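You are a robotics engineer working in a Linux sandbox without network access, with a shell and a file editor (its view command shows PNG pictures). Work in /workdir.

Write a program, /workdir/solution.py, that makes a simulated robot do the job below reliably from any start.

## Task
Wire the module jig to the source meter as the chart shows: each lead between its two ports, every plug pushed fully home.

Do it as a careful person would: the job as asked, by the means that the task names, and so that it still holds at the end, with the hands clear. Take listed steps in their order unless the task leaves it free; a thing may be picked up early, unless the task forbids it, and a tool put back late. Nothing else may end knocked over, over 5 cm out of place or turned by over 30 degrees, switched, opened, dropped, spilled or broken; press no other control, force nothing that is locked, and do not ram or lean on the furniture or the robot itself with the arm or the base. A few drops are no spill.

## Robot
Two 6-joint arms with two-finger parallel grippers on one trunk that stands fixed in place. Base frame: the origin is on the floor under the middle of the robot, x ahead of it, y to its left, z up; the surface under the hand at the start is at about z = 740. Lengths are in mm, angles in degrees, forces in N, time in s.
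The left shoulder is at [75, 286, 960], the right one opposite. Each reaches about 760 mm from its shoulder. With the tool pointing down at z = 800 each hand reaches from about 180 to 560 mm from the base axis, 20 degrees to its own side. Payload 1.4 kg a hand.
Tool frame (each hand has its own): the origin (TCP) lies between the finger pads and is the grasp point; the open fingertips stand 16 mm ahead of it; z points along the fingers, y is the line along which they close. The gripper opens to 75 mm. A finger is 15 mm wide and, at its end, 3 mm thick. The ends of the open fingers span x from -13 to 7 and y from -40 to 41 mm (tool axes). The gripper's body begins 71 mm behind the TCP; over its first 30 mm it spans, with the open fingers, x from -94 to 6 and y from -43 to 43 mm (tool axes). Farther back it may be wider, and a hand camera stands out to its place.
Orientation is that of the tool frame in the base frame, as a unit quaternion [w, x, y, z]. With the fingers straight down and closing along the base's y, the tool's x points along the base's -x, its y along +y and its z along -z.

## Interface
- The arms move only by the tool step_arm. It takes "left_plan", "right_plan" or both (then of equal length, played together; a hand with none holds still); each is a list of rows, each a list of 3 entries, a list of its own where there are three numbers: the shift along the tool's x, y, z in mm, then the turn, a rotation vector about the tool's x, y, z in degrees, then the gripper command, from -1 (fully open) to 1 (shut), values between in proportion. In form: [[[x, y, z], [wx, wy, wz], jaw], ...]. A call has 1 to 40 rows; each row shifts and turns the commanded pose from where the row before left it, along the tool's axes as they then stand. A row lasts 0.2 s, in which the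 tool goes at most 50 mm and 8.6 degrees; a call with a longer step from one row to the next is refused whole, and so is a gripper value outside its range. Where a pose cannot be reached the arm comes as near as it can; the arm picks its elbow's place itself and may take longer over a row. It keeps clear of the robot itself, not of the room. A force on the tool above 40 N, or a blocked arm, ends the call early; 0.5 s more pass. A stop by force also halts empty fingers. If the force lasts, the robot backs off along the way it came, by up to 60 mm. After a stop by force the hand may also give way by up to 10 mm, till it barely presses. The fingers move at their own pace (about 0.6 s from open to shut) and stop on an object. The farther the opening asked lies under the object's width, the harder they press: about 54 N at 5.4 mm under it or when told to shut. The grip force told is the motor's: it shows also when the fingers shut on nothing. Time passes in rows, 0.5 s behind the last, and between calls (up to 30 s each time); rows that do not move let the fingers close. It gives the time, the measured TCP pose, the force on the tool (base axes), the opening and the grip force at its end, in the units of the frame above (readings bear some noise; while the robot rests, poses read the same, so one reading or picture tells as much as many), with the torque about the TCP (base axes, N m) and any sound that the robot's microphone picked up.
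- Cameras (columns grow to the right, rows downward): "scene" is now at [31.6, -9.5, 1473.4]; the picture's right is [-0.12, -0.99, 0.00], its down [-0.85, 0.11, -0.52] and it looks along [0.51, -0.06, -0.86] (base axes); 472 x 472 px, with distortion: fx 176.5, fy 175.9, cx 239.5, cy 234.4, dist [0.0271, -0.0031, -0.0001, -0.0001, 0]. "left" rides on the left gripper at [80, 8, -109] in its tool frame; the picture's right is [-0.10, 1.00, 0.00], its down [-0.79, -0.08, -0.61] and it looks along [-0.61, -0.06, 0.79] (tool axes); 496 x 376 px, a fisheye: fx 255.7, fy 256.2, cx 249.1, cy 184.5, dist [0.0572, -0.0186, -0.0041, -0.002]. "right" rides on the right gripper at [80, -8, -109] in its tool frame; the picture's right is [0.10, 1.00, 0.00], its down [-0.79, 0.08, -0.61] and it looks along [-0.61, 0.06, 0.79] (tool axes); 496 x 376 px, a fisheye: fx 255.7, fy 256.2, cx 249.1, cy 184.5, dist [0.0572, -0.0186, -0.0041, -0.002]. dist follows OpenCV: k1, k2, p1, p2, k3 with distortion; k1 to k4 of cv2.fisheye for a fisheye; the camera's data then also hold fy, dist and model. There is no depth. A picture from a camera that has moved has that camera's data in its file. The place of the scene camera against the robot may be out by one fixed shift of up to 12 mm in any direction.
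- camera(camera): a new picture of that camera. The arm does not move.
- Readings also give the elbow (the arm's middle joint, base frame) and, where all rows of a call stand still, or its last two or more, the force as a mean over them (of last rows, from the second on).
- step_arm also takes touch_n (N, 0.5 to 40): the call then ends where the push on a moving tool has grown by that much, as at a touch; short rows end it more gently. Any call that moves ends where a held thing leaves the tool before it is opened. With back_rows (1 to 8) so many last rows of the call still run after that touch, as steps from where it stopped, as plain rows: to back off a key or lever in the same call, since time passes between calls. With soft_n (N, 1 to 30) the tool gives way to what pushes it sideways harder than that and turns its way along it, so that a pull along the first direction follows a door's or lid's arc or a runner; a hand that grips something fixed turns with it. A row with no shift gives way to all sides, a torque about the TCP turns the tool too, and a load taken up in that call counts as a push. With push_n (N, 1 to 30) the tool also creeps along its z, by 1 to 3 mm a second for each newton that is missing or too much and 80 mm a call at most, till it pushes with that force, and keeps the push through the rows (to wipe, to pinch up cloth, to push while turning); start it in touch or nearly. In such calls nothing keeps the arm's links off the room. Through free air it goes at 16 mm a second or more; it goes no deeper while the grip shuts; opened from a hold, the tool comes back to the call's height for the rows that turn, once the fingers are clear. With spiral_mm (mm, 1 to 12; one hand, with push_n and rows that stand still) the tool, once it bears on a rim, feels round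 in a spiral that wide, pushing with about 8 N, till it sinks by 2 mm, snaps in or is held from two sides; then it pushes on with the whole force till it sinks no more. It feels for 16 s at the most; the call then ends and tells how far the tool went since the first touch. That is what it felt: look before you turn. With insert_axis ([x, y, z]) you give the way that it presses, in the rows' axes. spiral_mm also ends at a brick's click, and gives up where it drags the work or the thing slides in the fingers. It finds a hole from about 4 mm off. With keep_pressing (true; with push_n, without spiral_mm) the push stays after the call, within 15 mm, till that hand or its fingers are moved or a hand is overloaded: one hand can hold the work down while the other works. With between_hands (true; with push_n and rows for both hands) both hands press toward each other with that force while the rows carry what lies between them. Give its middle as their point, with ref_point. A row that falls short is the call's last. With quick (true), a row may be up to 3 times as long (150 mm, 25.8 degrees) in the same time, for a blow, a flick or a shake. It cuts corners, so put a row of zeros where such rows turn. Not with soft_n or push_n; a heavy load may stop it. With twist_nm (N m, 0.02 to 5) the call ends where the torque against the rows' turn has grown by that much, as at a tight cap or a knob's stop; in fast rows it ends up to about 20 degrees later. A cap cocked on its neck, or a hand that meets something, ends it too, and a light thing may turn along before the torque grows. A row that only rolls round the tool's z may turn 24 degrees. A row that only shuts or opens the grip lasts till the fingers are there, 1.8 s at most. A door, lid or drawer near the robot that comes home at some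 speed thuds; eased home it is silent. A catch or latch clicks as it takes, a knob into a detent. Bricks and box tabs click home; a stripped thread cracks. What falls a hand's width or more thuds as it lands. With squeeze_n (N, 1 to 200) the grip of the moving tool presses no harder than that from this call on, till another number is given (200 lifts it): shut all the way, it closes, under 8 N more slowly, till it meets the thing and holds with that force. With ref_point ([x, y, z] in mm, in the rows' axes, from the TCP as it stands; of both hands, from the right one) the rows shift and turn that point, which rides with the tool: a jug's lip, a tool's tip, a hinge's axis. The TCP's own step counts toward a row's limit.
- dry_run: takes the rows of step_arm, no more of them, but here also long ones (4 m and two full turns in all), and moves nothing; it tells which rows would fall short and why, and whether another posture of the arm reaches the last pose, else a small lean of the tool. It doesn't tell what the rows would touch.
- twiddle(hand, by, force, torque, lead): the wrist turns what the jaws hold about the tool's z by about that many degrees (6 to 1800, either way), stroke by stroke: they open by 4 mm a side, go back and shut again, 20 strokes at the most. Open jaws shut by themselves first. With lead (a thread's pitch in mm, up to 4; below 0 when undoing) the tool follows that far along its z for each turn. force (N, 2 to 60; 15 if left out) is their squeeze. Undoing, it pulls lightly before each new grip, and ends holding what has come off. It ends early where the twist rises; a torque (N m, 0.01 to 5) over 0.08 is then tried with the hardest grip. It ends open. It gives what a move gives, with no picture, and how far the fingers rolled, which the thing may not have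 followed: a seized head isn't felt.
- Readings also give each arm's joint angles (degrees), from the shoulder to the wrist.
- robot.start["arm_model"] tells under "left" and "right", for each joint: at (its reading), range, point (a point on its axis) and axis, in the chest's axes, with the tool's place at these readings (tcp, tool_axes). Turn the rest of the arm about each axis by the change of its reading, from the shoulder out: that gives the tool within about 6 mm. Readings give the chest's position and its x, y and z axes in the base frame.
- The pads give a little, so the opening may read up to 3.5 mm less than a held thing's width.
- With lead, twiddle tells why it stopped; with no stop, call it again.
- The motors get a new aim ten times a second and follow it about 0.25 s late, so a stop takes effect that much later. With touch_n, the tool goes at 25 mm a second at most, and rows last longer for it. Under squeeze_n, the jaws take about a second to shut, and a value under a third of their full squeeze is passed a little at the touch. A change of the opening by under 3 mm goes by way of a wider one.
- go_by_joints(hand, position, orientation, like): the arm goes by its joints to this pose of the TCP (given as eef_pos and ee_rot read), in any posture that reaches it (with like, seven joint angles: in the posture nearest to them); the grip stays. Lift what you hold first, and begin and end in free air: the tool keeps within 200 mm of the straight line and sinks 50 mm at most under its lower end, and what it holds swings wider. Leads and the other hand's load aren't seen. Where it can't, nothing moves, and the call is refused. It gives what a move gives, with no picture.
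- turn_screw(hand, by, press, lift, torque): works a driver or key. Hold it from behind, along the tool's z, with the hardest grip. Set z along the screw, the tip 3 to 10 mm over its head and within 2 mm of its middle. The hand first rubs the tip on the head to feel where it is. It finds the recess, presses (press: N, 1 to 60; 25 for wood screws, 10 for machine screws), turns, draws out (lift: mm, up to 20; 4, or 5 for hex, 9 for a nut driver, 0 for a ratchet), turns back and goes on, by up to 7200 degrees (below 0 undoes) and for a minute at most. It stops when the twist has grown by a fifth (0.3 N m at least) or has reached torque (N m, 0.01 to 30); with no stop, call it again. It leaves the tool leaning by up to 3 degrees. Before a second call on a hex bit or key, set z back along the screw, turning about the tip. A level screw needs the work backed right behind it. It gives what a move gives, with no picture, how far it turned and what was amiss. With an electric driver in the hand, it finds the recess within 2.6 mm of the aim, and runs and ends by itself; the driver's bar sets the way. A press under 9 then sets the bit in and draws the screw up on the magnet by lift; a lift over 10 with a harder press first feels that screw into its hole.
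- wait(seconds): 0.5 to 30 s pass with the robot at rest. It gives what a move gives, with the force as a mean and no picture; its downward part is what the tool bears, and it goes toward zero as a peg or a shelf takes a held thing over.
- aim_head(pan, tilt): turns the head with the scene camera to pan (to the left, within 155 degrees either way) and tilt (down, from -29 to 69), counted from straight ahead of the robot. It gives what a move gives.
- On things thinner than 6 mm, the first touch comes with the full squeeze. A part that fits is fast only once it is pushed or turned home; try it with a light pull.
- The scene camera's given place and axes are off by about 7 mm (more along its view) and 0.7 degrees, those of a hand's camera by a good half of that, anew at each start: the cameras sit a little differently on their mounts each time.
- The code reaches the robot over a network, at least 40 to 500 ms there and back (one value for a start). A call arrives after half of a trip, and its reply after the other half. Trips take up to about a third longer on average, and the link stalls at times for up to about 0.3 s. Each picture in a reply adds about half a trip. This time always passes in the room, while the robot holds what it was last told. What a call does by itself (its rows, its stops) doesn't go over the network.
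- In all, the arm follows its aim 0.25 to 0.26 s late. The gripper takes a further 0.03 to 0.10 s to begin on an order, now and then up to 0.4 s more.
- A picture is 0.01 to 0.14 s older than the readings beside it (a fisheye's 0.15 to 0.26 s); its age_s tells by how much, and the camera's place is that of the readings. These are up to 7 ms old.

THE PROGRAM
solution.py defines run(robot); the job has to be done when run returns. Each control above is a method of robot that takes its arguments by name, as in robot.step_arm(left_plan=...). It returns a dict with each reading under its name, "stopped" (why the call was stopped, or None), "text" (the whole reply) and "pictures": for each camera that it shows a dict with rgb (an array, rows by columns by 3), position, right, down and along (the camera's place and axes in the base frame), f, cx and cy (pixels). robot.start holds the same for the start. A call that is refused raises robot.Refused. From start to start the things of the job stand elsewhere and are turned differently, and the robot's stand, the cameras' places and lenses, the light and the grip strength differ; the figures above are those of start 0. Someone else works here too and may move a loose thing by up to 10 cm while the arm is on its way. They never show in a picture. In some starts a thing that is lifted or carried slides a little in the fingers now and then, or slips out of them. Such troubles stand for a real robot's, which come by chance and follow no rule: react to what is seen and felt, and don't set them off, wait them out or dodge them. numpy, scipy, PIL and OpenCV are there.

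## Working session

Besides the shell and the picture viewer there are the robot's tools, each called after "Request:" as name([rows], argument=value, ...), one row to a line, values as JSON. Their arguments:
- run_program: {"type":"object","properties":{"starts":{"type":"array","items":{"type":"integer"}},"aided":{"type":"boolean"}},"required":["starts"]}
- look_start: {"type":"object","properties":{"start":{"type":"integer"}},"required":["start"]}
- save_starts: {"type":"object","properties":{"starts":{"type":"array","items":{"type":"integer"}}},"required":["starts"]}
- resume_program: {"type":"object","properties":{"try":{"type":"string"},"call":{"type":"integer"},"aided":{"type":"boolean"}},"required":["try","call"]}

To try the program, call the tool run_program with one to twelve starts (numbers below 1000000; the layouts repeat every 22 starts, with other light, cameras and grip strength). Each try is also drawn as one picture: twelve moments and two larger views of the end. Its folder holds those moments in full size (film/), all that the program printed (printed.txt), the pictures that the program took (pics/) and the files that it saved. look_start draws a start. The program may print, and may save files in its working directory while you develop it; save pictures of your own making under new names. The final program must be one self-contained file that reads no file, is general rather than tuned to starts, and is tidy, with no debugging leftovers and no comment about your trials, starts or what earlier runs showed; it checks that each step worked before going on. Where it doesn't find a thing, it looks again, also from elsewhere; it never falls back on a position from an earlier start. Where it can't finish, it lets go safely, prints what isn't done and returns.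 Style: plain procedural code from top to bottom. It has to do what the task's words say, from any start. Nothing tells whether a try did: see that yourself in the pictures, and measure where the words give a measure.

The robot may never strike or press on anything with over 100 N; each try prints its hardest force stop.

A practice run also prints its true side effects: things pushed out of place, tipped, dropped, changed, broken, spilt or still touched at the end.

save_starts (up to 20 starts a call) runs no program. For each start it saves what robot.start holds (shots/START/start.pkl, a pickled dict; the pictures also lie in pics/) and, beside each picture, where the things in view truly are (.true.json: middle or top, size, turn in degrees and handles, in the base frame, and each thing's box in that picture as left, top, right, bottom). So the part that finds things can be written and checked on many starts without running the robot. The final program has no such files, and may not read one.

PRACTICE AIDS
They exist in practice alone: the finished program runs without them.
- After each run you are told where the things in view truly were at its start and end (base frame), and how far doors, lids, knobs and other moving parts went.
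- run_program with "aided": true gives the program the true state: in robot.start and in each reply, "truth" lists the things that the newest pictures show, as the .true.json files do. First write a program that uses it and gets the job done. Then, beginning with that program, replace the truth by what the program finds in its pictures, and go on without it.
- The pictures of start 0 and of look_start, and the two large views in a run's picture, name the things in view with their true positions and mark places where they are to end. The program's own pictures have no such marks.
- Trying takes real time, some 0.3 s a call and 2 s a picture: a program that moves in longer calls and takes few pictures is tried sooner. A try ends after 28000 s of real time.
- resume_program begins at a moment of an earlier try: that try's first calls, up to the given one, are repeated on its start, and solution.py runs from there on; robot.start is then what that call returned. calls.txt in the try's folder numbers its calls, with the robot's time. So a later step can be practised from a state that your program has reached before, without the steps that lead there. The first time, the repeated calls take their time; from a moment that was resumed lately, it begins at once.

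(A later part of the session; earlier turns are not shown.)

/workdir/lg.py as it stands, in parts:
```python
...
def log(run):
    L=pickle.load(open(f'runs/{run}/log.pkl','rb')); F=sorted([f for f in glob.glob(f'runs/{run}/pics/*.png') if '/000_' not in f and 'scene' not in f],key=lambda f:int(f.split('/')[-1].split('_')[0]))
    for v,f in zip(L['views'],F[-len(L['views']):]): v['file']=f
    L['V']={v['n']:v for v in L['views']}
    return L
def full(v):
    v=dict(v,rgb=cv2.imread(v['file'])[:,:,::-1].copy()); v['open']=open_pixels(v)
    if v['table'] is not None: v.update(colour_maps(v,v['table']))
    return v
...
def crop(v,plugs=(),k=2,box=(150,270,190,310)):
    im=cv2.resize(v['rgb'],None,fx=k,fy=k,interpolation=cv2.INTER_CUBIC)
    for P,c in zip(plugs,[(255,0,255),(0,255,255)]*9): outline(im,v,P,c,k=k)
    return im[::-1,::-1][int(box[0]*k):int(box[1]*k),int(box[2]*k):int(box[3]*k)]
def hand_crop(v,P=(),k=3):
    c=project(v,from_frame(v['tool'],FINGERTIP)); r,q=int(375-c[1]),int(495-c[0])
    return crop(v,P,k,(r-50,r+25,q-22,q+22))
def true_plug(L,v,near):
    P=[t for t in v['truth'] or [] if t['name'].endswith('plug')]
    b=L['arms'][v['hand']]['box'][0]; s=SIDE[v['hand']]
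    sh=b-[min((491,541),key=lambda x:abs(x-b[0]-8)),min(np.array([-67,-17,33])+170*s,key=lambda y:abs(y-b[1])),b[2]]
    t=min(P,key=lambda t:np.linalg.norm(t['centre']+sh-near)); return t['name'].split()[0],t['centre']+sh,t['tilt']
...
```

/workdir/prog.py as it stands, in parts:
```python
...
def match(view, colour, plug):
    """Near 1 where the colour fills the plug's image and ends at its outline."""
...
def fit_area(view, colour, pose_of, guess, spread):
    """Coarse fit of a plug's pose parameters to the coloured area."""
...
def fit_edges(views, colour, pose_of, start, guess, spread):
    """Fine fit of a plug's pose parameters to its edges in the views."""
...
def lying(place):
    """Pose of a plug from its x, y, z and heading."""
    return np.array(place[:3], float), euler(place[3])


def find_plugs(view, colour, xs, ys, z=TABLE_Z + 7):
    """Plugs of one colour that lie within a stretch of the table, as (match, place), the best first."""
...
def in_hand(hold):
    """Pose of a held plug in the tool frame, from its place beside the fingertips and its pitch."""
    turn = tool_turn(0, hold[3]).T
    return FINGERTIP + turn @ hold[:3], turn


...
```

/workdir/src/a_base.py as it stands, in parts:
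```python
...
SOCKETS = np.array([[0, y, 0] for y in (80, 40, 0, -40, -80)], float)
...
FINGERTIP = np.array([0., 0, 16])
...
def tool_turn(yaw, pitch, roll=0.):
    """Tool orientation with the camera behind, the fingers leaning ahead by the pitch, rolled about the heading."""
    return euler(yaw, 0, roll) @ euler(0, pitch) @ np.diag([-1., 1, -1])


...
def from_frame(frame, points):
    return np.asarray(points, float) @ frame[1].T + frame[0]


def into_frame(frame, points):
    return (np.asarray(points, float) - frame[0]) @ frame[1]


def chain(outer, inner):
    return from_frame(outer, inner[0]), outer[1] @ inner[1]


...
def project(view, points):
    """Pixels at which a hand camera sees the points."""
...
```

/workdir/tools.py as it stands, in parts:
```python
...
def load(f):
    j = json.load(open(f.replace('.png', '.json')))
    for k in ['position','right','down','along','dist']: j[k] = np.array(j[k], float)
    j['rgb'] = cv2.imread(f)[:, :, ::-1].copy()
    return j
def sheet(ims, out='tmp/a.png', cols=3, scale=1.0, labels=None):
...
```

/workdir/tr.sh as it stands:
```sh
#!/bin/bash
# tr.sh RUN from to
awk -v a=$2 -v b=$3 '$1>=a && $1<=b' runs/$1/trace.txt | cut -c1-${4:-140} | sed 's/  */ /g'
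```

```bash
cd /workdir && cat > t17.py <<'E'
from lg import *
ims=[];labs=[]
for run,ns in (('016_start19',(277,279,341,343,347,484,486,576,578,705,707)),('016_start1',(224,226,250,434,436)),('016_start0',(384,386,204,222))):
    L=log(run)
    for n in ns:
        n=min(L['V'],key=lambda m:abs(m-n)); v=full(L['V'][n]); P=[e[2] for e in L['ev'] if e[0]==n][-1:]
        ims.append(hand_crop(v,[],3.5)); labs.append('%d:%d'%(n,true_plug(L,v,P[0][0])[2]))
sheet(ims,cols=10,labels=labs)
E
python t17.py; cat t12.py
```

```text
from lg import *
import os
if not os.path.exists('tmp/hand.pkl'):
  D=[]
  for run in ('014_start14','014_start19','014_start3','013_start1','013_start10'):
    L=log(run); k=0
    for v in L['views']:
        if 11<v['opening']<15.5:
            k+=1
            if k<=3:
                tip=from_frame(v['tool'],FINGERTIP); c,p,tilt=true_plug(L,v,tip)
                pitch=np.degrees(np.arctan2(-v['tool'][1][2,0],-v['tool'][1][2,2]))+90-tilt
                h=np.r_[tool_turn(0,pitch)@(into_frame(v['tool'],p)-FINGERTIP),pitch]
                if h[0]<24: D.append((run,k,c,h,{a:b for a,b in v.items() if a!='bare'}))
        else: k=0
  pickle.dump(D,open('tmp/hand.pkl','wb'))
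D=pickle.load(open('tmp/hand.pkl','rb'))
if __name__=='__main__':
  ims=[];lab=[]
  for run,k,c,h,v in D:
    v=full(v)
    if k==1: h0=np.array([8,0,4.3 if h[2]>0 else h[2],h[3]])
    f,s=measure_hold(v,c,h0,(6,.5,.7,1.5))
    print('\n%s %d %s %s'%(run[9:],v['n'],c,h) if k==1 else '','|',f,'%.2f'%s,end='')
    if k==1: f1=f
    if s<.6 or abs(f-f1).max()>2.5: ims.append(hand_crop(v,[chain(v['tool'],in_hand(f))],k=2.5)); lab.append(v['n']); ims.append(hand_crop(dict(v,rgb=(np.dstack([v[c],v[c],v['open']*.5])*255).astype(np.uint8)),k=2.5)); lab.append('')
  sheet(ims[:56],cols=14,labels=lab)
```

View /workdir/tmp/a.png

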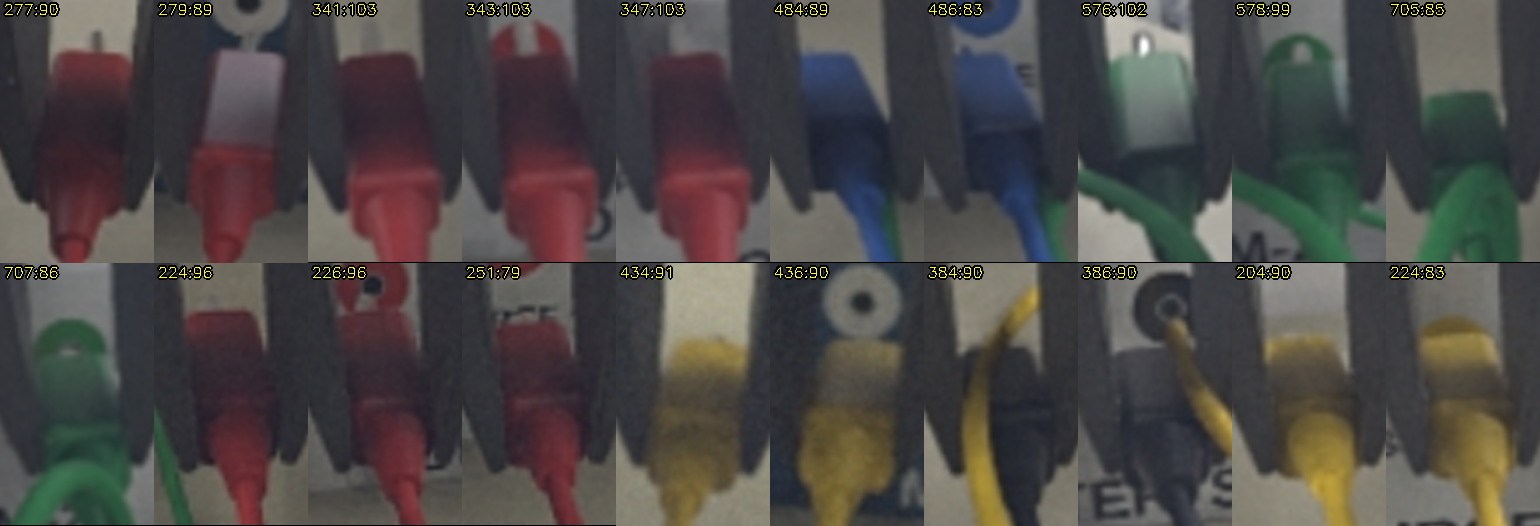

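```bash
cd /workdir && cat > t18.py <<'E'
from lg import *
import os,re
if not os.path.exists('tmp/hand2.pkl'):
  D=[]
  for run in ['015_start%d'%s for s in (0,1,3,10)]+['016_start%d'%s for s in (0,1,3,19)]:
    L=log(run); T=open(f'runs/{run}/trace.txt').read().split('\n')
    for l in T:
        m=re.match(r'(\d+) +plug_in [LR] (\w+) \[(.*)\]',l)
        if m:
            n=int(m[1]); seq=[]
            for k in (n,n+2,n+4):
                if k in L['V']:
                    v=L['V'][k]; tip=from_frame(v['tool'],FINGERTIP); c,p,tilt=true_plug(L,v,tip)
                    pitch=np.degrees(np.arctan2(-v['tool'][1][2,0],-v['tool'][1][2,2]))+90-tilt
                    seq.append(({a:b for a,b in v.items() if a!='truth'},np.r_[tool_turn(0,pitch)@(into_frame(v['tool'],p)-FINGERTIP),pitch],tilt))
            D.append((run,m[2],np.array(m[3].split(),float),seq))
  pickle.dump(D,open('tmp/hand2.pkl','wb'))
D=pickle.load(open('tmp/hand2.pkl','rb'))
if __name__=='__main__':
  E=[]
  for run,c,h0,seq in D:
    o=[]
    for v,h,tilt in seq[:2]:
        v=full(v); po=lambda x:chain(v['tool'],in_hand(x))
        f=h0
        for _ in range(2): f=fit_edges([v],c,po,f,h0,(5,.5,1.5,8))
        o+= [h0[3]-h[3],f[3]-h[3]]
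    E.append(o)
    if abs(np.array(o)).max()>4: print(run,seq[0][0]['n'],c,np.array(o))
  E=np.array(E); print(len(E),np.median(E,0),np.median(abs(E-np.median(E,0)),0)*1.48)
E
python t18.py
```

```text
015_start0 116 green [ 2.3 -1.5  1.9 -4.2]
015_start0 389 red [ 5.9 -4.9  6.3  1.9]
015_start1 424 green [-1.3 -1.7 -0.9 -4.5]
015_start3 138 black [ 0.8  1.2  0.5 -6.6]
015_start10 633 blue [-14.9 -17.7 -14.7  -1.3]
016_start0 331 black [-0.2 -0.5 -0.1 -6.7]
016_start1 224 red [ 5.9 -1.9  6.7 -0.6]
016_start3 283 green [-0.4 -0.5 -0.5 -4.3]
016_start3 623 green [-0.3 -0.7  0.4 -5.2]
016_start3 811 green [-0.9 -1.7 -0.4 -6. ]
016_start19 65 green [ 5.  -1.   5.3  1.7]
016_start19 124 black [ 0.  -0.1  0.2 -5.5]
016_start19 248 yellow [-0.9 -3.1 -1.1 -4.3]
016_start19 341 red [12.5 -4.8 13.3  8.8]
016_start19 457 red [-1.5 -1.6 -1.8 -4.6]
016_start19 484 blue [-7.7  0.4 -7.4  0.8]
016_start19 576 green [11.4 -2.4  9.3 -1.7]
016_start19 668 blue [-2.4 -2.1 -2.7 -4.1]
016_start19 705 green [-4.7  3.3 -4.1 -4.9]
101 [-0.5 -1.   0.  -1.3] [0.7 0.9 0.7 1.6]
```

```bash
cd /workdir && cat runs/016_start0/printed.txt runs/016_start19/printed.txt | cut -c1-400; ./tr.sh 016_start0 222 240; ./tr.sh 016_start0 400 420
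```

```text
filled [['green', 'blue', 'yellow', 'black'], ['green', 'blue', 'red', 'yellow', 'black']]
Lgre+1@70 Rgre+1@99 Lblu+1@126 Rblu+1@153 Rred+2@188 Lyel?4@243 Ryel+2@278 Lred~0@286 Lbla-0@307 Lred~0@315 Rbla+2@350 Lred~0@358 Lred~0@366 Lbla?3@412 Lred~0@420 Lred~0@428 t=901 OUT: red(439,26,750) yel(520,141,796) bla(522,63,796)
filled [['black', 'yellow', 'red', 'blue', 'green'], ['green', 'black', 'blue', 'yellow', 'red']]
Rgre+2@85 Lgre~0@104 Rbla+3@151 Lbla+1@180 Lblu-0@199 Rblu+1@228 Ryel+1@259 Rred+1@288 Lyel+2@323 Lred-9@417 Lgre-0@439 Lred+1@468 Lblu-9@560 Lgre-9@652 Lblu+2@687 Lgre?6@757 t=1332 OUT: gre(520,73,795)
222 tool [-36.8 39.4 18.5] [0.5 14.2 -1.0] 13.60 [-4.1 0.2 5.9]
223 tool [-39.5 38.0 16.3] [-0.7 9.1 -0.5] 13.60 [6.1 -1.1 -0.5]
223 probe [0.0 0.0 0.0] ([0.0 -0.8 9.5])
224 hold [8.5 -0.6 4.8 18.5] 0.80 [517.0 142.0 800.0 0.0 83.0]
224 socket_drift -> [0.0 -2.0 0.5]
225 tool [-39.9 37.7 14.5] [-0.4 10.2 -0.6] 13.60 [-4.8 3.0 4.7]
226 hold [8.5 -0.6 4.8 18.6] 0.80 [517.0 142.0 800.0 0.0 82.0]
226 socket_drift -> [0.0 -2.5 -2.5]
227 tool [-39.0 38.4 14.6] [-0.1 11.5 -0.7] 13.60 [-7.5 2.9 7.1]
228 hold [8.5 -0.6 4.7 18.8] 0.80 [518.0 142.0 801.0 0.0 80.0]
228 socket_drift -> [0.0 -1.5 -3.0]
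229 tool [-37.6 39.4 16.6] [0.1 11.5 -0.5] 13.60 [-8.6 1.8 2.7]
230 tool [-35.8 40.5 17.5] [0.5 11.8 -0.4] 13.60 [-15.2 2.5 4.3]
231 tool [-37.0 39.3 15.0] [0.7 14.0 -0.7] 13.60 [-1.1 -0.5 1.9]
232 tool [-40.9 37.9 12.6] [-1.1 9.4 -0.4] 13.60 [6.9 -2.3 -1.2]
232 probe [0.0 0.0 0.0] ([0.0 -0.5 8.7])
233 hold [8.6 -0.6 4.8 18.8] 0.73 [516.0 142.0 797.0 0.0 88.0]
233 socket_drift -> [0.0 -2.0 0.5]
234 tool [-41.2 38.0 10.2] [-0.8 9.9 -0.6] 13.60 [-4.1 3.2 5.3]
235 hold [8.7 -0.6 4.8 18.9] 0.74 [516.0 142.0 797.0 0.0 88.0]
235 socket_drift -> [0.0 -2.5 -2.5]
236 tool [-39.8 38.9 10.5] [-0.1 11.2 -0.9] 13.60 [-7.5 3.2 8.4]
237 hold [8.7 -0.5 4.7 18.9] 0.76 [517.0 143.0 797.0 1.8 87.0]
237 socket_drift -> [0.0 -1.5 -2.5]
238 tool [-38.5 39.8 13.2] [0.3 11.6 -0.7] 13.60 [-7.3 2.2 1.1]
239 tool [-36.0 40.7 14.0] [0.6 11.7 -0.4] 13.60 [-13.4 2.3 2.0]
240 tool [-35.9 39.4 14.3] [0.7 13.3 -0.8] 13.60 [-3.1 0.0 3.3]
400 tool [-44.6 -35.0 9.8] [1.4 -0.4 -0.4] 13.60 [-16.8 4.2 3.4]
401 tool [-56.1 -36.9 8.0] [0.2 -1.1 -0.7] 13.60 [4.1 -2.9 -1.5]
401 probe [0.0 0.0 0.0] ([-0.0 3.0 -1.9])
402 hold [4.9 -0.4 3.5 32.9] 0.85 [498.0 67.0 792.0 0.0 90.0]
402 socket_drift -> [0.0 -1.0 2.5]
403 tool [-53.4 -42.4 14.4] [0.3 -0.8 -1.0] 13.60 [-3.6 3.5 0.8]
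404 hold [4.9 -0.4 3.4 32.9] 0.81 [501.0 62.0 800.0 0.0 90.0]
404 socket_drift -> [0.0 -1.0 1.0]
405 tool [-46.4 -41.0 11.3] [0.8 -0.5 -0.7] 13.60 [-5.4 2.6 -0.2]
406 hold [4.9 -0.4 3.5 32.9] 0.81 [508.0 62.0 797.0 0.0 90.0]
406 socket_drift -> [0.0 -0.5 0.5]
407 tool [-41.5 -39.9 10.7] [0.4 -1.1 -0.5] 13.60 [-6.0 1.0 0.1]
408 tool [-33.2 -38.7 10.8] [0.0 -2.3 -0.2] 13.60 [-11.9 3.0 -0.6]
409 tool [-31.9 -40.2 10.3] [0.6 -1.3 -1.0] 13.60 [-3.4 0.5 2.6]
410 tool [-31.5 -40.3 10.5] [0.6 -1.3 -1.0] 13.60 [-2.0 -1.6 2.4]
410 plug_in -> True
411 grip 24.60 24.60 0.00
418 survey l-red[441,25,479]
418 hover_over L {red L [441.1 24.7 747.0 479.3] {180 32 10 False 7 -2 22.00 130.33} False 302.54} t=841
420 fit 1 [456.6 -4.2 747.1 476.9] 0.00 err [-34.9 -2.0 -2.9] tilt 93 tipz 802.64
420 hover_over -> None
```

```bash
cd /workdir && ./tr.sh 016_start0 204 222; ./tr.sh 016_start19 745 756; python lg.py 016_start0 f 210 237 406 420 427 433; ls runs/016_start0 runs/016_start0/film
```

```text
204 hold [9.4 -0.6 3.4 31.0] 0.72 [353.0 273.0 775.0 91.8 90.0]
204 pick_up -> [9.4 -0.6 3.4 31.0]
204 plug_in L yellow [9.4 -0.6 3.4 31.0] t=411
205 tool [-70.0 43.5 8.9] [-0.1 1.5 -0.6] 13.60 [-0.4 -0.1 1.8]
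205 probe [0.0 0.0 0.0] ()
206 hold [9.3 -0.7 3.4 31.1] 0.50 [487.0 145.0 796.0 1.8 90.0]
206 socket_drift -> [0.0 2.5 -0.5]
207 tool [-58.5 42.7 10.4] [0.0 1.1 -1.1] 13.60 [-3.5 2.6 0.2]
208 hold [9.3 -0.8 3.5 30.9] 0.50 [500.0 146.0 797.0 1.8 90.0]
208 socket_drift -> [0.0 -0.5 -0.5]
209 tool [-51.2 40.4 10.8] [0.1 1.1 -1.1] 13.60 [-3.4 1.0 0.3]
210 hold [9.0 -0.8 5.0 17.9] 0.73 [507.0 144.0 798.0 1.8 90.0]
210 socket_drift -> [0.0 -0.5 -0.5]
211 tool [-40.6 39.4 18.4] [0.6 12.8 -1.0] 13.60 [-9.7 2.6 3.6]
212 tool [-38.2 40.5 19.4] [0.8 13.4 -0.7] 13.60 [-16.0 2.8 3.7]
213 tool [-37.8 39.0 19.6] [0.7 14.9 -1.0] 13.60 [-3.5 -0.4 4.4]
214 tool [-40.7 38.3 17.1] [-0.8 9.8 -0.8] 13.60 [6.1 -1.8 -0.2]
214 probe [0.0 0.0 0.0] ([-0.0 0.1 12.1])
215 hold [8.9 -0.7 4.9 18.0] 0.77 [516.0 142.0 800.0 0.0 82.0]
215 socket_drift -> [0.0 -1.5 0.5]
216 tool [-41.0 37.9 15.5] [-0.7 10.8 -0.7] 13.60 [-4.0 2.2 2.2]
217 hold [8.8 -0.7 4.9 18.2] 0.79 [516.0 142.0 801.0 0.0 81.0]
217 socket_drift -> [0.0 -2.0 -2.5]
218 tool [-40.2 38.5 15.9] [-0.1 11.9 -0.7] 13.60 [-5.9 2.8 5.7]
219 hold [8.7 -0.6 4.8 18.3] 0.80 [516.0 142.0 801.0 0.0 80.0]
219 socket_drift -> [0.0 -1.0 -2.5]
220 tool [-38.6 39.3 17.5] [0.3 12.3 -0.5] 13.60 [-8.9 2.6 3.3]
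221 tool [-36.6 40.6 18.7] [0.7 12.7 -0.4] 13.60 [-13.5 1.9 2.7]
222 tool [-36.8 39.4 18.5] [0.5 14.2 -1.0] 13.60 [-4.1 0.2 5.9]
745 tool [-45.7 -81.7 23.9] [0.6 6.8 -0.2] 13.30 [-12.5 3.1 2.0]
746 tool [-60.2 -81.4 21.6] [0.0 6.4 0.1] 13.30 [4.7 -1.5 -0.8]
746 probe [0.0 0.5 -1.0] ([0.0 -2.2 0.6])
747 hold [11.3 -0.1 -6.3 26.4] 0.58 [495.0 72.0 801.0 0.0 85.0]
747 socket_drift -> [0.0 -1.0 2.5]
748 tool [-55.1 -75.6 22.1] [0.2 5.9 0.0] 13.30 [1.5 -1.3 -1.3]
749 hold [11.4 -0.1 -6.3 26.4] 0.59 [501.0 77.0 802.0 -1.8 86.0]
749 socket_drift -> [0.0 -0.5 2.0]
750 tool [-48.0 -78.8 18.8] [-0.1 6.2 -0.4] 13.30 [-5.0 2.4 0.2]
751 hold [11.5 -0.1 -6.2 26.4] 0.57 [508.0 74.0 800.0 0.0 86.0]
751 socket_drift -> [0.0 -1.0 0.5]
752 tool [-43.8 -79.8 18.5] [0.3 6.1 -0.1] 13.30 [-5.8 2.9 -2.6]
753 tool [-39.8 -79.4 19.1] [0.4 5.8 0.2] 13.30 [-10.5 2.8 -1.1]
754 tool [-36.3 -80.8 18.9] [0.8 6.9 0.2] 13.30 [-1.3 -0.7 1.8]
755 !! stopped in row 11 (left hand): the arm was blocked; the commanded pose is now the measured one []
755 tool [-34.1 -80.0 19.3] [0.8 6.5 0.5] 13.30 [-1.3 -0.7 1.6]
755 plug_in -> True
756 grip 24.30 24.30 0.20
runs/016_start0:
calls.txt
film
film.png
log.pkl
pics
printed.txt
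solution.py
trace.txt

runs/016_start0/film:
00_0s.png
01_38s.png
02_69s.png
03_112s.png
04_148s.png
05_215s.png
06_277s.png
07_400s.png
08_498s.png
09_692s.png
10_813s.png
11_902s.png
```

View /workdir/tmp/a.png

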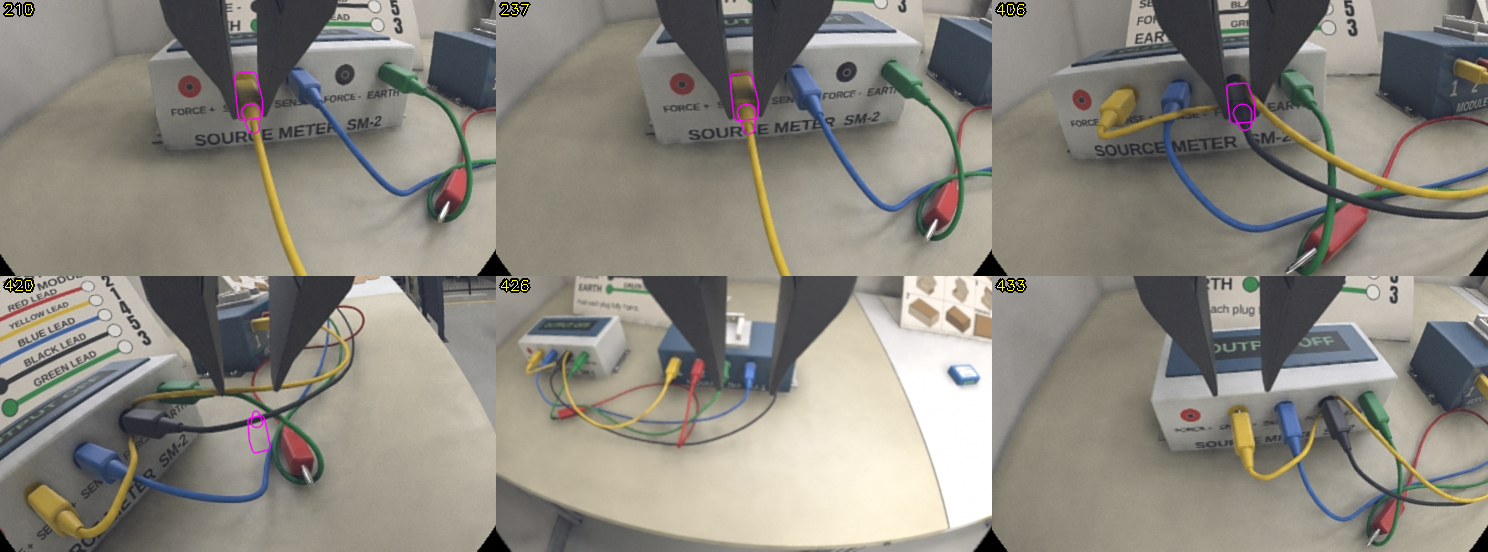

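```bash
cd /workdir && cat > t19.py <<'E'
from lg import *
L=log('016_start0'); v=full(L['V'][420]); p=np.array([441.1,24.7,747,479.3])
a=fit_area(v,'red',lying,p,(25,25,1.5,15)); print(a,match(v,'red',lying(p)))
print(find_plugs(v,'red',(390,490),(-30,80)))
c=project(v,p[:3]); r,q=int(375-c[1]),int(495-c[0]); b=(r-50,r+50,q-50,q+50)
sheet([crop(v,[lying(p),lying(a)],4,b),crop(dict(v,rgb=(np.dstack([v['red']]*3)*255).astype(np.uint8)),[],4,b)])
E
python t19.py; grep -h "grip 15.20" runs/01[56]*/trace.txt | awk '{printf "%s/%s ", $4,$5}' | tr ' ' '\n' | sort -t/ -k2 -n | uniq -c | awk '{printf "%s×%s ", $2,$1}'; grep survey runs/016_start0/trace.txt | head -8
```

```text
[462.5 -12.6 740.1 480.3] 0.0
[(np.float64(0.8505833867032241), array([420.5,  14.3, 747. , 120.4]))]
14.80/0.00×2 15.10/0.00×2 15.40/0.00×1 15.60/0.00×1 15.90/0.00×1 14.90/0.10×2 15.00/0.10×1 15.10/0.10×1 15.20/0.10×2 15.30/0.10×1 15.40/0.10×3 15.50/0.10×1 15.60/0.10×1 15.70/0.10×2 15.20/0.20×1 15.60/0.20×1 15.40/0.30×1 15.60/0.30×1 15.70/0.30×3 15.40/0.40×2 14.90/0.50×1 15.40/0.50×1 15.60/0.50×1 15.40/0.60×2 15.50/0.60×1 15.70/0.60×1 15.20/0.70×1 15.60/0.90×1 15.10/1.10×1 15.20/1.20×1 15.70/1.20×1 15.20/1.30×1 15.70/1.40×1 15.40/1.50×1 15.90/1.50×1 15.40/2.20×1 16.40/3.00×1 15.80/4.00×1 16.20/4.40×1 15.90/4.70×1 16.00/5.40×1 16.60/6.90×1 17.50/10.80×1 17.50/11.40×1 17.50/11.50×1 18.60/19.20×2 49 survey l-red[477,93,83] r-red[446,-413,267] l-yel[342,268,88] r-yel[330,-232,279] l-blu[485,213,82] r-blu[440,-293,264] l-bla[304,170,84] r-bla[352,-325,257] l-gre[500,305,85] r-gre[495,-202,270]
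76 survey l-red[455,76,110] r-red[445,-424,266] l-yel[342,268,89] r-yel[330,-233,279] l-blu[484,213,77] r-blu[440,-293,265] l-bla[305,171,85] r-bla[351,-326,256] r-gre[489,-188,260]
105 survey l-red[439,25,112] r-red[438,-445,261] l-yel[342,268,88] r-yel[330,-233,279] l-blu[485,214,75] r-blu[440,-294,264] l-bla[305,171,84] r-bla[352,-326,257]
132 survey l-red[442,31,136] r-red[438,-445,260] l-yel[342,268,88] r-yel[330,-232,279] r-blu[442,-269,265] l-bla[305,171,84] r-bla[352,-326,257]
159 survey l-red[440,24,474] r-red[438,-446,260] l-yel[342,269,89] r-yel[330,-233,279] l-bla[305,172,84] r-bla[351,-326,256]
194 survey l-red[441,27,475] l-yel[342,269,89] r-yel[330,-232,280] l-bla[305,171,84] r-bla[352,-326,257]
249 survey l-red[440,27,476] r-yel[330,-232,266] l-bla[305,172,84] r-bla[352,-326,257]
284 survey l-red[441,26,475] l-bla[306,172,83] r-bla[352,-326,257]
```

View /workdir/tmp/a.png

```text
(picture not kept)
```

```bash
cd /workdir; cat lay.py; ls shots | tr '\n' ' '; python lay.py
```

```text
import json,glob,numpy as np,cv2
def layout(s):
    T={}
    for f in glob.glob(f'shots/{s}/pics/*.true.json'):
        for t in json.load(open(f))['things']: T[t['name'],tuple(t.get('centre',t.get('top',[0])))]=t
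    return list(T.values())
if __name__=='__main__':
    C={'red':(0,0,255),'yellow':(0,190,220),'blue':(255,80,0),'black':(0,0,0),'green':(0,160,0)}
    S=np.full((5*190,4*400,3),255,np.uint8)
    for s in range(20):
        im=S[s//4*190:s//4*190+190,s%4*400:s%4*400+400]; cv2.rectangle(im,(0,0),(399,189),(128,128,128))
        P=lambda p:(int(200-p[1]*.4),int(185-(p[0]-200)*.4))
        L=layout(s); others=[(t['name'],t.get('centre')) for t in L if 'plug' not in t['name'] and 'lead' not in t['name'].split()[-1:]]
        print(s,others)
        for t in L:
            c=t['name'].split()[0]
            if t['name'].endswith(' lead'): pass
            if t['name'].endswith('plug'): cv2.circle(im,P(t['centre']),4,C[c],-1)
        for c in C:
            p=[t['centre'] for t in L if t['name']==c+' plug']
            if len(p)==2: cv2.line(im,P(p[0]),P(p[1]),C[c],1,cv2.LINE_AA)
        for x in (491,541): cv2.line(im,P((x,500)),P((x,-500)),(200,200,200))
        cv2.putText(im,str(s),(3,14),0,.5,(0,0,0))
    cv2.imwrite('tmp/a.png',S)
0 1 10 11 12 13 14 15 16 17 18 19 2 3 4 5 6 7 8 9 0 []
1 []
2 []
3 []
4 []
5 []
6 []
7 []
8 []
9 []
10 []
11 []
12 []
13 []
14 []
15 []
16 []
17 []
18 []
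19 []
```

View /workdir/tmp/a.png

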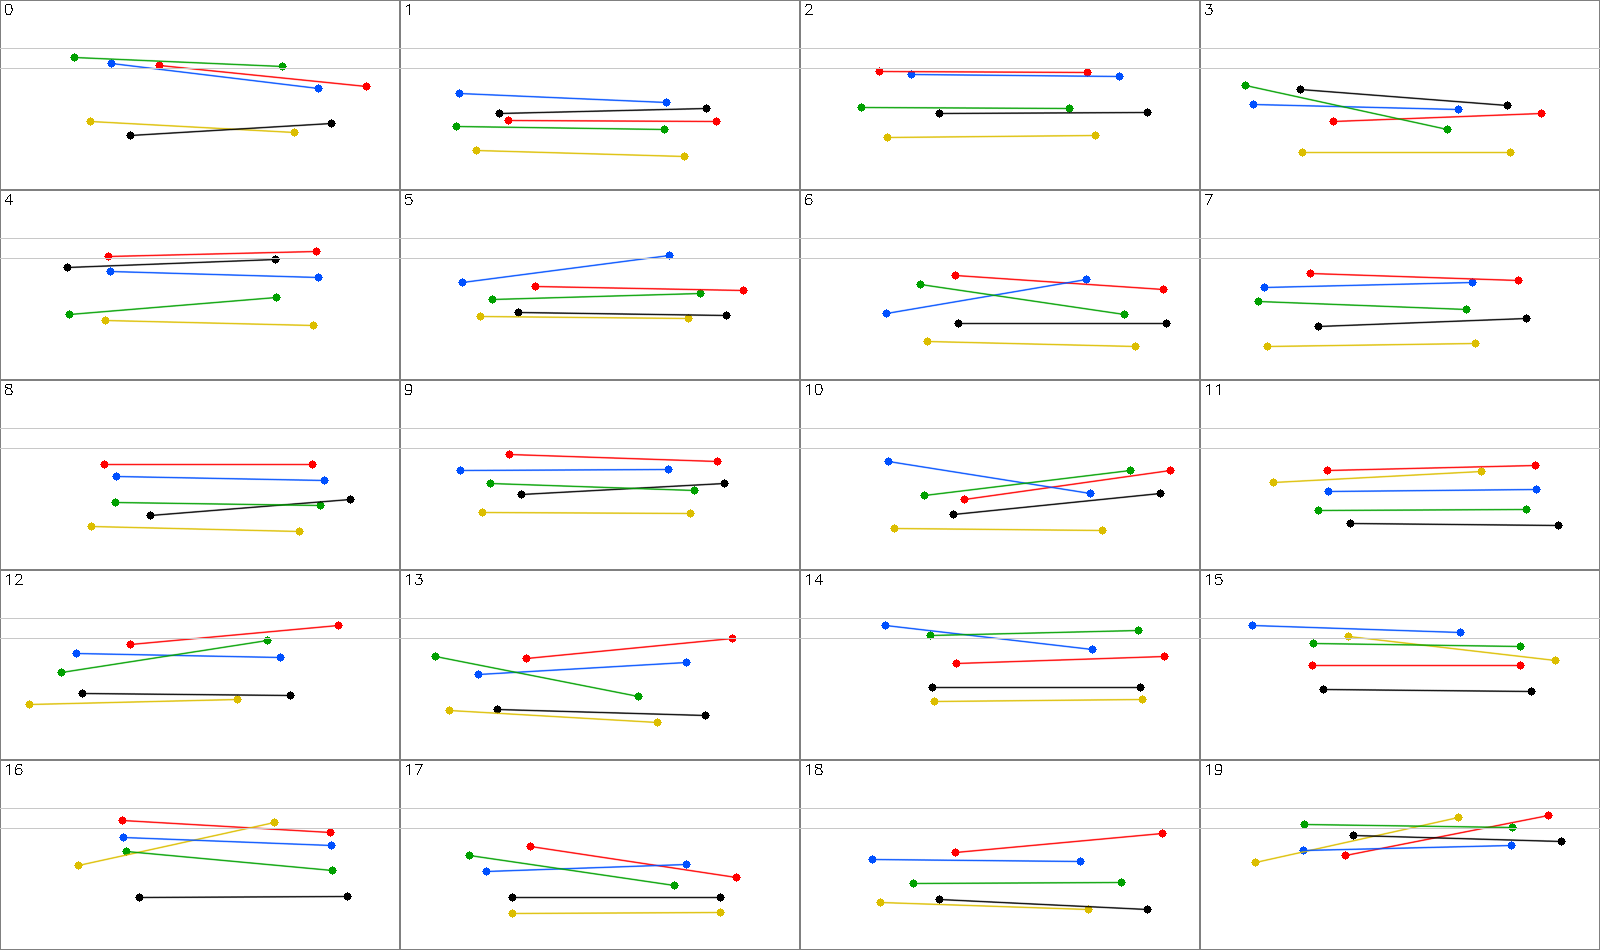

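```bash
cd /workdir && cat > t20.py <<'E'
from lg import *
import re
# believed pin position (rel. socket) at each sight of the first probe
for run in sys.argv[1:]:
    L=log(run); T=open(f'runs/{run}/trace.txt').read().split('\n'); out=None
    for l in T:
        f=lambda:np.array([float(x) for x in re.findall(r'-?\d+\.\d+',l)])
        m=re.match(r'(\d+) +plug_in ([LR]) (\w+)',l)
        if m: out='%s %s %s %s'%(run[9:],m[1],m[2],m[3][:3]); P=[]; c=m[3]; arm=L['arms']['left' if m[2]=='L' else 'right']; k=0; d=np.zeros(3)
        elif ' hold ' in l: h=f()[:4]; t=f()[-5:]
        elif ' probe ' in l: k+=1
        elif 'socket_drift' in l and out and k==1:
            d=f() if len(f()) else d; v=L['V'][int(l.split()[0])]
            P.append(into_frame(arm['box'],from_frame(chain(v['tool'],in_hand(h)),[34,0,0]))-SOCKETS[arm['ports'][c]]-d); tt=((t[0]+34-491+25)%50-25,(t[1]-3+5)%10-5,t[2]-796,t[4])
        elif 'plug_in ->' in l:
            if k and k<9: print(out,*[p[1:] for p in P[:2]],P[-1],'true(%d,%d,%d,%d)'%tt,k)
            out=None
E
python t20.py 016_start{0,1,3,19} | sed 's/  */ /g'
```

```text
0 59 L gre [ 2.7 -2.3] [3.2 0.8] [ 1.2 -0. 0.1] true(2,0,0,90) 1
0 88 R gre [-0.1 -0.2] [ 0.8 -0.1] [ 2.3 0.9 -0. ] true(1,0,1,89) 1
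0 115 L blu [ 2.5 -4.1] [3. 2.] [ 1.7 0.6 -0.1] true(0,1,1,90) 1
0 142 R blu [-0.3 -0.5] [ 0.6 -0.8] [ 3.4 1. -0.4] true(1,0,1,89) 1
0 169 R red [-2.9 -0.3] [-2.9 -0.2] [-0.8 -1.7 -2.7] true(0,-3,-2,88) 2
0 204 L yel [ 0.6 -1.4] [2.4 0.7] [-2.2 0.1 12.1] true(0,1,2,90) 4
0 259 R yel [-2.7 -2.7] [-1.1 -2.5] [-1.4 -1.7 -3.8] true(0,-2,-4,88) 2
0 331 R bla [-2. -4.2] [-1.3 -0.9] [-1.1 -0. -3.7] true(0,0,-3,89) 2
0 384 L bla [ 7.8 -4. ] [ 6.2 -2.4] [-0.1 6.6 -3.3] true(0,-3,-3,90) 3
1 61 L blu [ 2.3 -2. ] [ 3.3 -1. ] [ 2.3 -0.7 -0.6] true(1,0,0,90) 1
1 90 R blu [-0.3 -2.1] [-0.3 -0.6] [ 2.7 1.1 -0.8] true(-3,1,1,89) 1
1 125 L bla [ 3.1 -4.1] [ 4.4 -3.3] [-1.3 1.2 -4.3] true(0,1,-5,89) 3
1 168 R red [-0.7 -0.5] [-2.2 0. ] [3.7 0.7 0.2] true(2,0,1,90) 1
1 195 R bla [ 0.1 -2.7] [ 1.8 -0.7] [ 2.2 0.9 -0.6] true(0,1,0,90) 1
1 319 L gre [ 5.8 -5.4] [ 6.5 -3.8] [ 1.3 2. -3.6] true(0,2,-3,89) 3
1 362 R gre [-1.2 -1.7] [ 0.2 -0.8] [2.1 0.4 0.3] true(0,0,1,90) 1
1 389 L red [ 4.4 -3.7] [ 2.7 -3.3] [ 0.9 2.2 -3.9] true(0,2,-4,89) 3
1 434 R yel [-2.7 -1.8] [1. 1.7] [2.9 1. 0. ] true(2,0,0,90) 1
1 463 L yel [ 5.1 -5.1] [ 2.6 -4.9] [-0.1 0.9 -6.1] true(0,1,-6,89) 3
3 59 L gre [ 3.1 -4. ] [ 3.1 -0.3] [ 1.2 0. -0.1] true(1,0,0,89) 1
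3 86 L bla [ 2.5 -1.8] [ 2.3 -0.5] [ 1.1 -0.7 -1.1] true(0,-1,0,89) 1
3 115 R bla [ 1.7 -3.9] [ 1.4 -1.6] [ 3.8 1.5 -0.2] true(1,0,1,90) 1
3 142 L blu [ 0.3 -2.7] [ 1.1 -1.5] [ 0. -1.1 -2.7] true(0,-1,-2,89) 3
3 190 R blu [45.8 6.7] [45.7 7.1] [ 0.4 45.1 2.2] true(0,1,2,90) 1
3 217 R red [-2. -3.] [-1.7 0.1] [ 3.8 1.3 -0.6] true(3,1,0,90) 1
3 246 L red [-1. -1.9] [-2. -2.] [ 1. -2.2 -1.7] true(0,-2,0,88) 2
3 467 R yel [-1.3 -4.1] [1.5 0.1] [ 1.1 1.4 -2.2] true(0,1,-1,89) 1
3 496 L yel [ 0.7 -3.3] [-2.6 0.1] [-1.1 -2.1 -2.8] true(0,-2,-3,88) 2
19 65 R gre [-1.5 -0. ] [-3.8 1.1] [-1.8 -0.2 -2.4] true(0,-1,1,94) 2
19 124 R bla [ 0.8 -4.2] [-2.8 0.7] [-1.2 -1.3 -4.9] true(0,-1,-4,88) 3
19 169 L bla [ 3.5 -0.6] [0.2 1.4] [1.6 0.1 0.4] true(0,0,2,89) 1
19 217 R blu [-0.3 -2.4] [-0.3 1. ] [ 3.7 1.3 -0.3] true(4,1,0,89) 1
19 248 R yel [-3.3 -0.7] [-0.8 -1. ] [-0.1 -0.1 -2. ] true(5,0,2,87) 1
19 277 R red [-1.5 -1. ] [-2.8 2.3] [1.9 0.5 1. ] true(3,0,1,89) 1
19 304 L yel [ 1.6 -0.4] [4.3 0.6] [-0.2 1.7 -0.3] true(0,2,0,88) 2
19 457 L red [-0.6 1.6] [-1.5 1. ] [ 3.4 -2.4 0.4] true(0,-2,2,88) 1
19 668 L blu [0.4 1.8] [-1.2 3.1] [ 4.6 -4.6 1.3] true(0,-5,4,87) 2
19 705 L gre [1.3 3.5] [2.8 3.4] [ 2.7 -0.9 2. ] true(0,-1,8,86) 6
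```

```bash
cd /workdir && cat t13.py; grep -h -i "pop" runs/*/trace.txt | head; grep -c . runs/016_start1/calls.txt; ls -la --time-style=full-iso runs/016_start*/{solution.py,log.pkl} | awk '{print $7,$9}'
```

```text
from lg import *
ims=[];lab=[]
for run in ('014_start3','014_start14'):
    L=log(run)
    for v in L['views'][-4:]:
        v=full(v); arm=L['arms'][v['hand']]; P=[]
        for c in arm['filled']:
            d=socket_drift(arm,v,c,seated(arm,c))
            if d is None: print(run,v['n'],c,None); continue
            pose_of=lambda q: shifted(seated(arm,c,q[0]),arm['box'][1]@(d+[0,q[1],q[2]]))
            g=np.array([18.,0,0]); sp=(6,1,.2)
            f=fit_edges([v],c,pose_of,fit_area(v,c,pose_of,g,sp),g,sp); P.append(pose_of(f))
            print(run,v['n'],c,d,f,'%.2f'%match(v,c,P[-1]),fit_edges([v],c,pose_of,g,g,sp))
        ims.append(crop(v,P,1.5,(150,310,110,380))); lab.append(v['n'])
sheet(ims,cols=4,labels=lab)
628 !! None ['heard: pop']
505
18:07:42.469971887 runs/016_start0/log.pkl
17:51:42.132582224 runs/016_start0/solution.py
18:07:50.729972282 runs/016_start1/log.pkl
17:51:42.285244372 runs/016_start1/solution.py
18:22:17.282013709 runs/016_start19/log.pkl
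17:51:40.898980736 runs/016_start19/solution.py
18:24:29.754020042 runs/016_start3/log.pkl
17:51:40.861925916 runs/016_start3/solution.py
```

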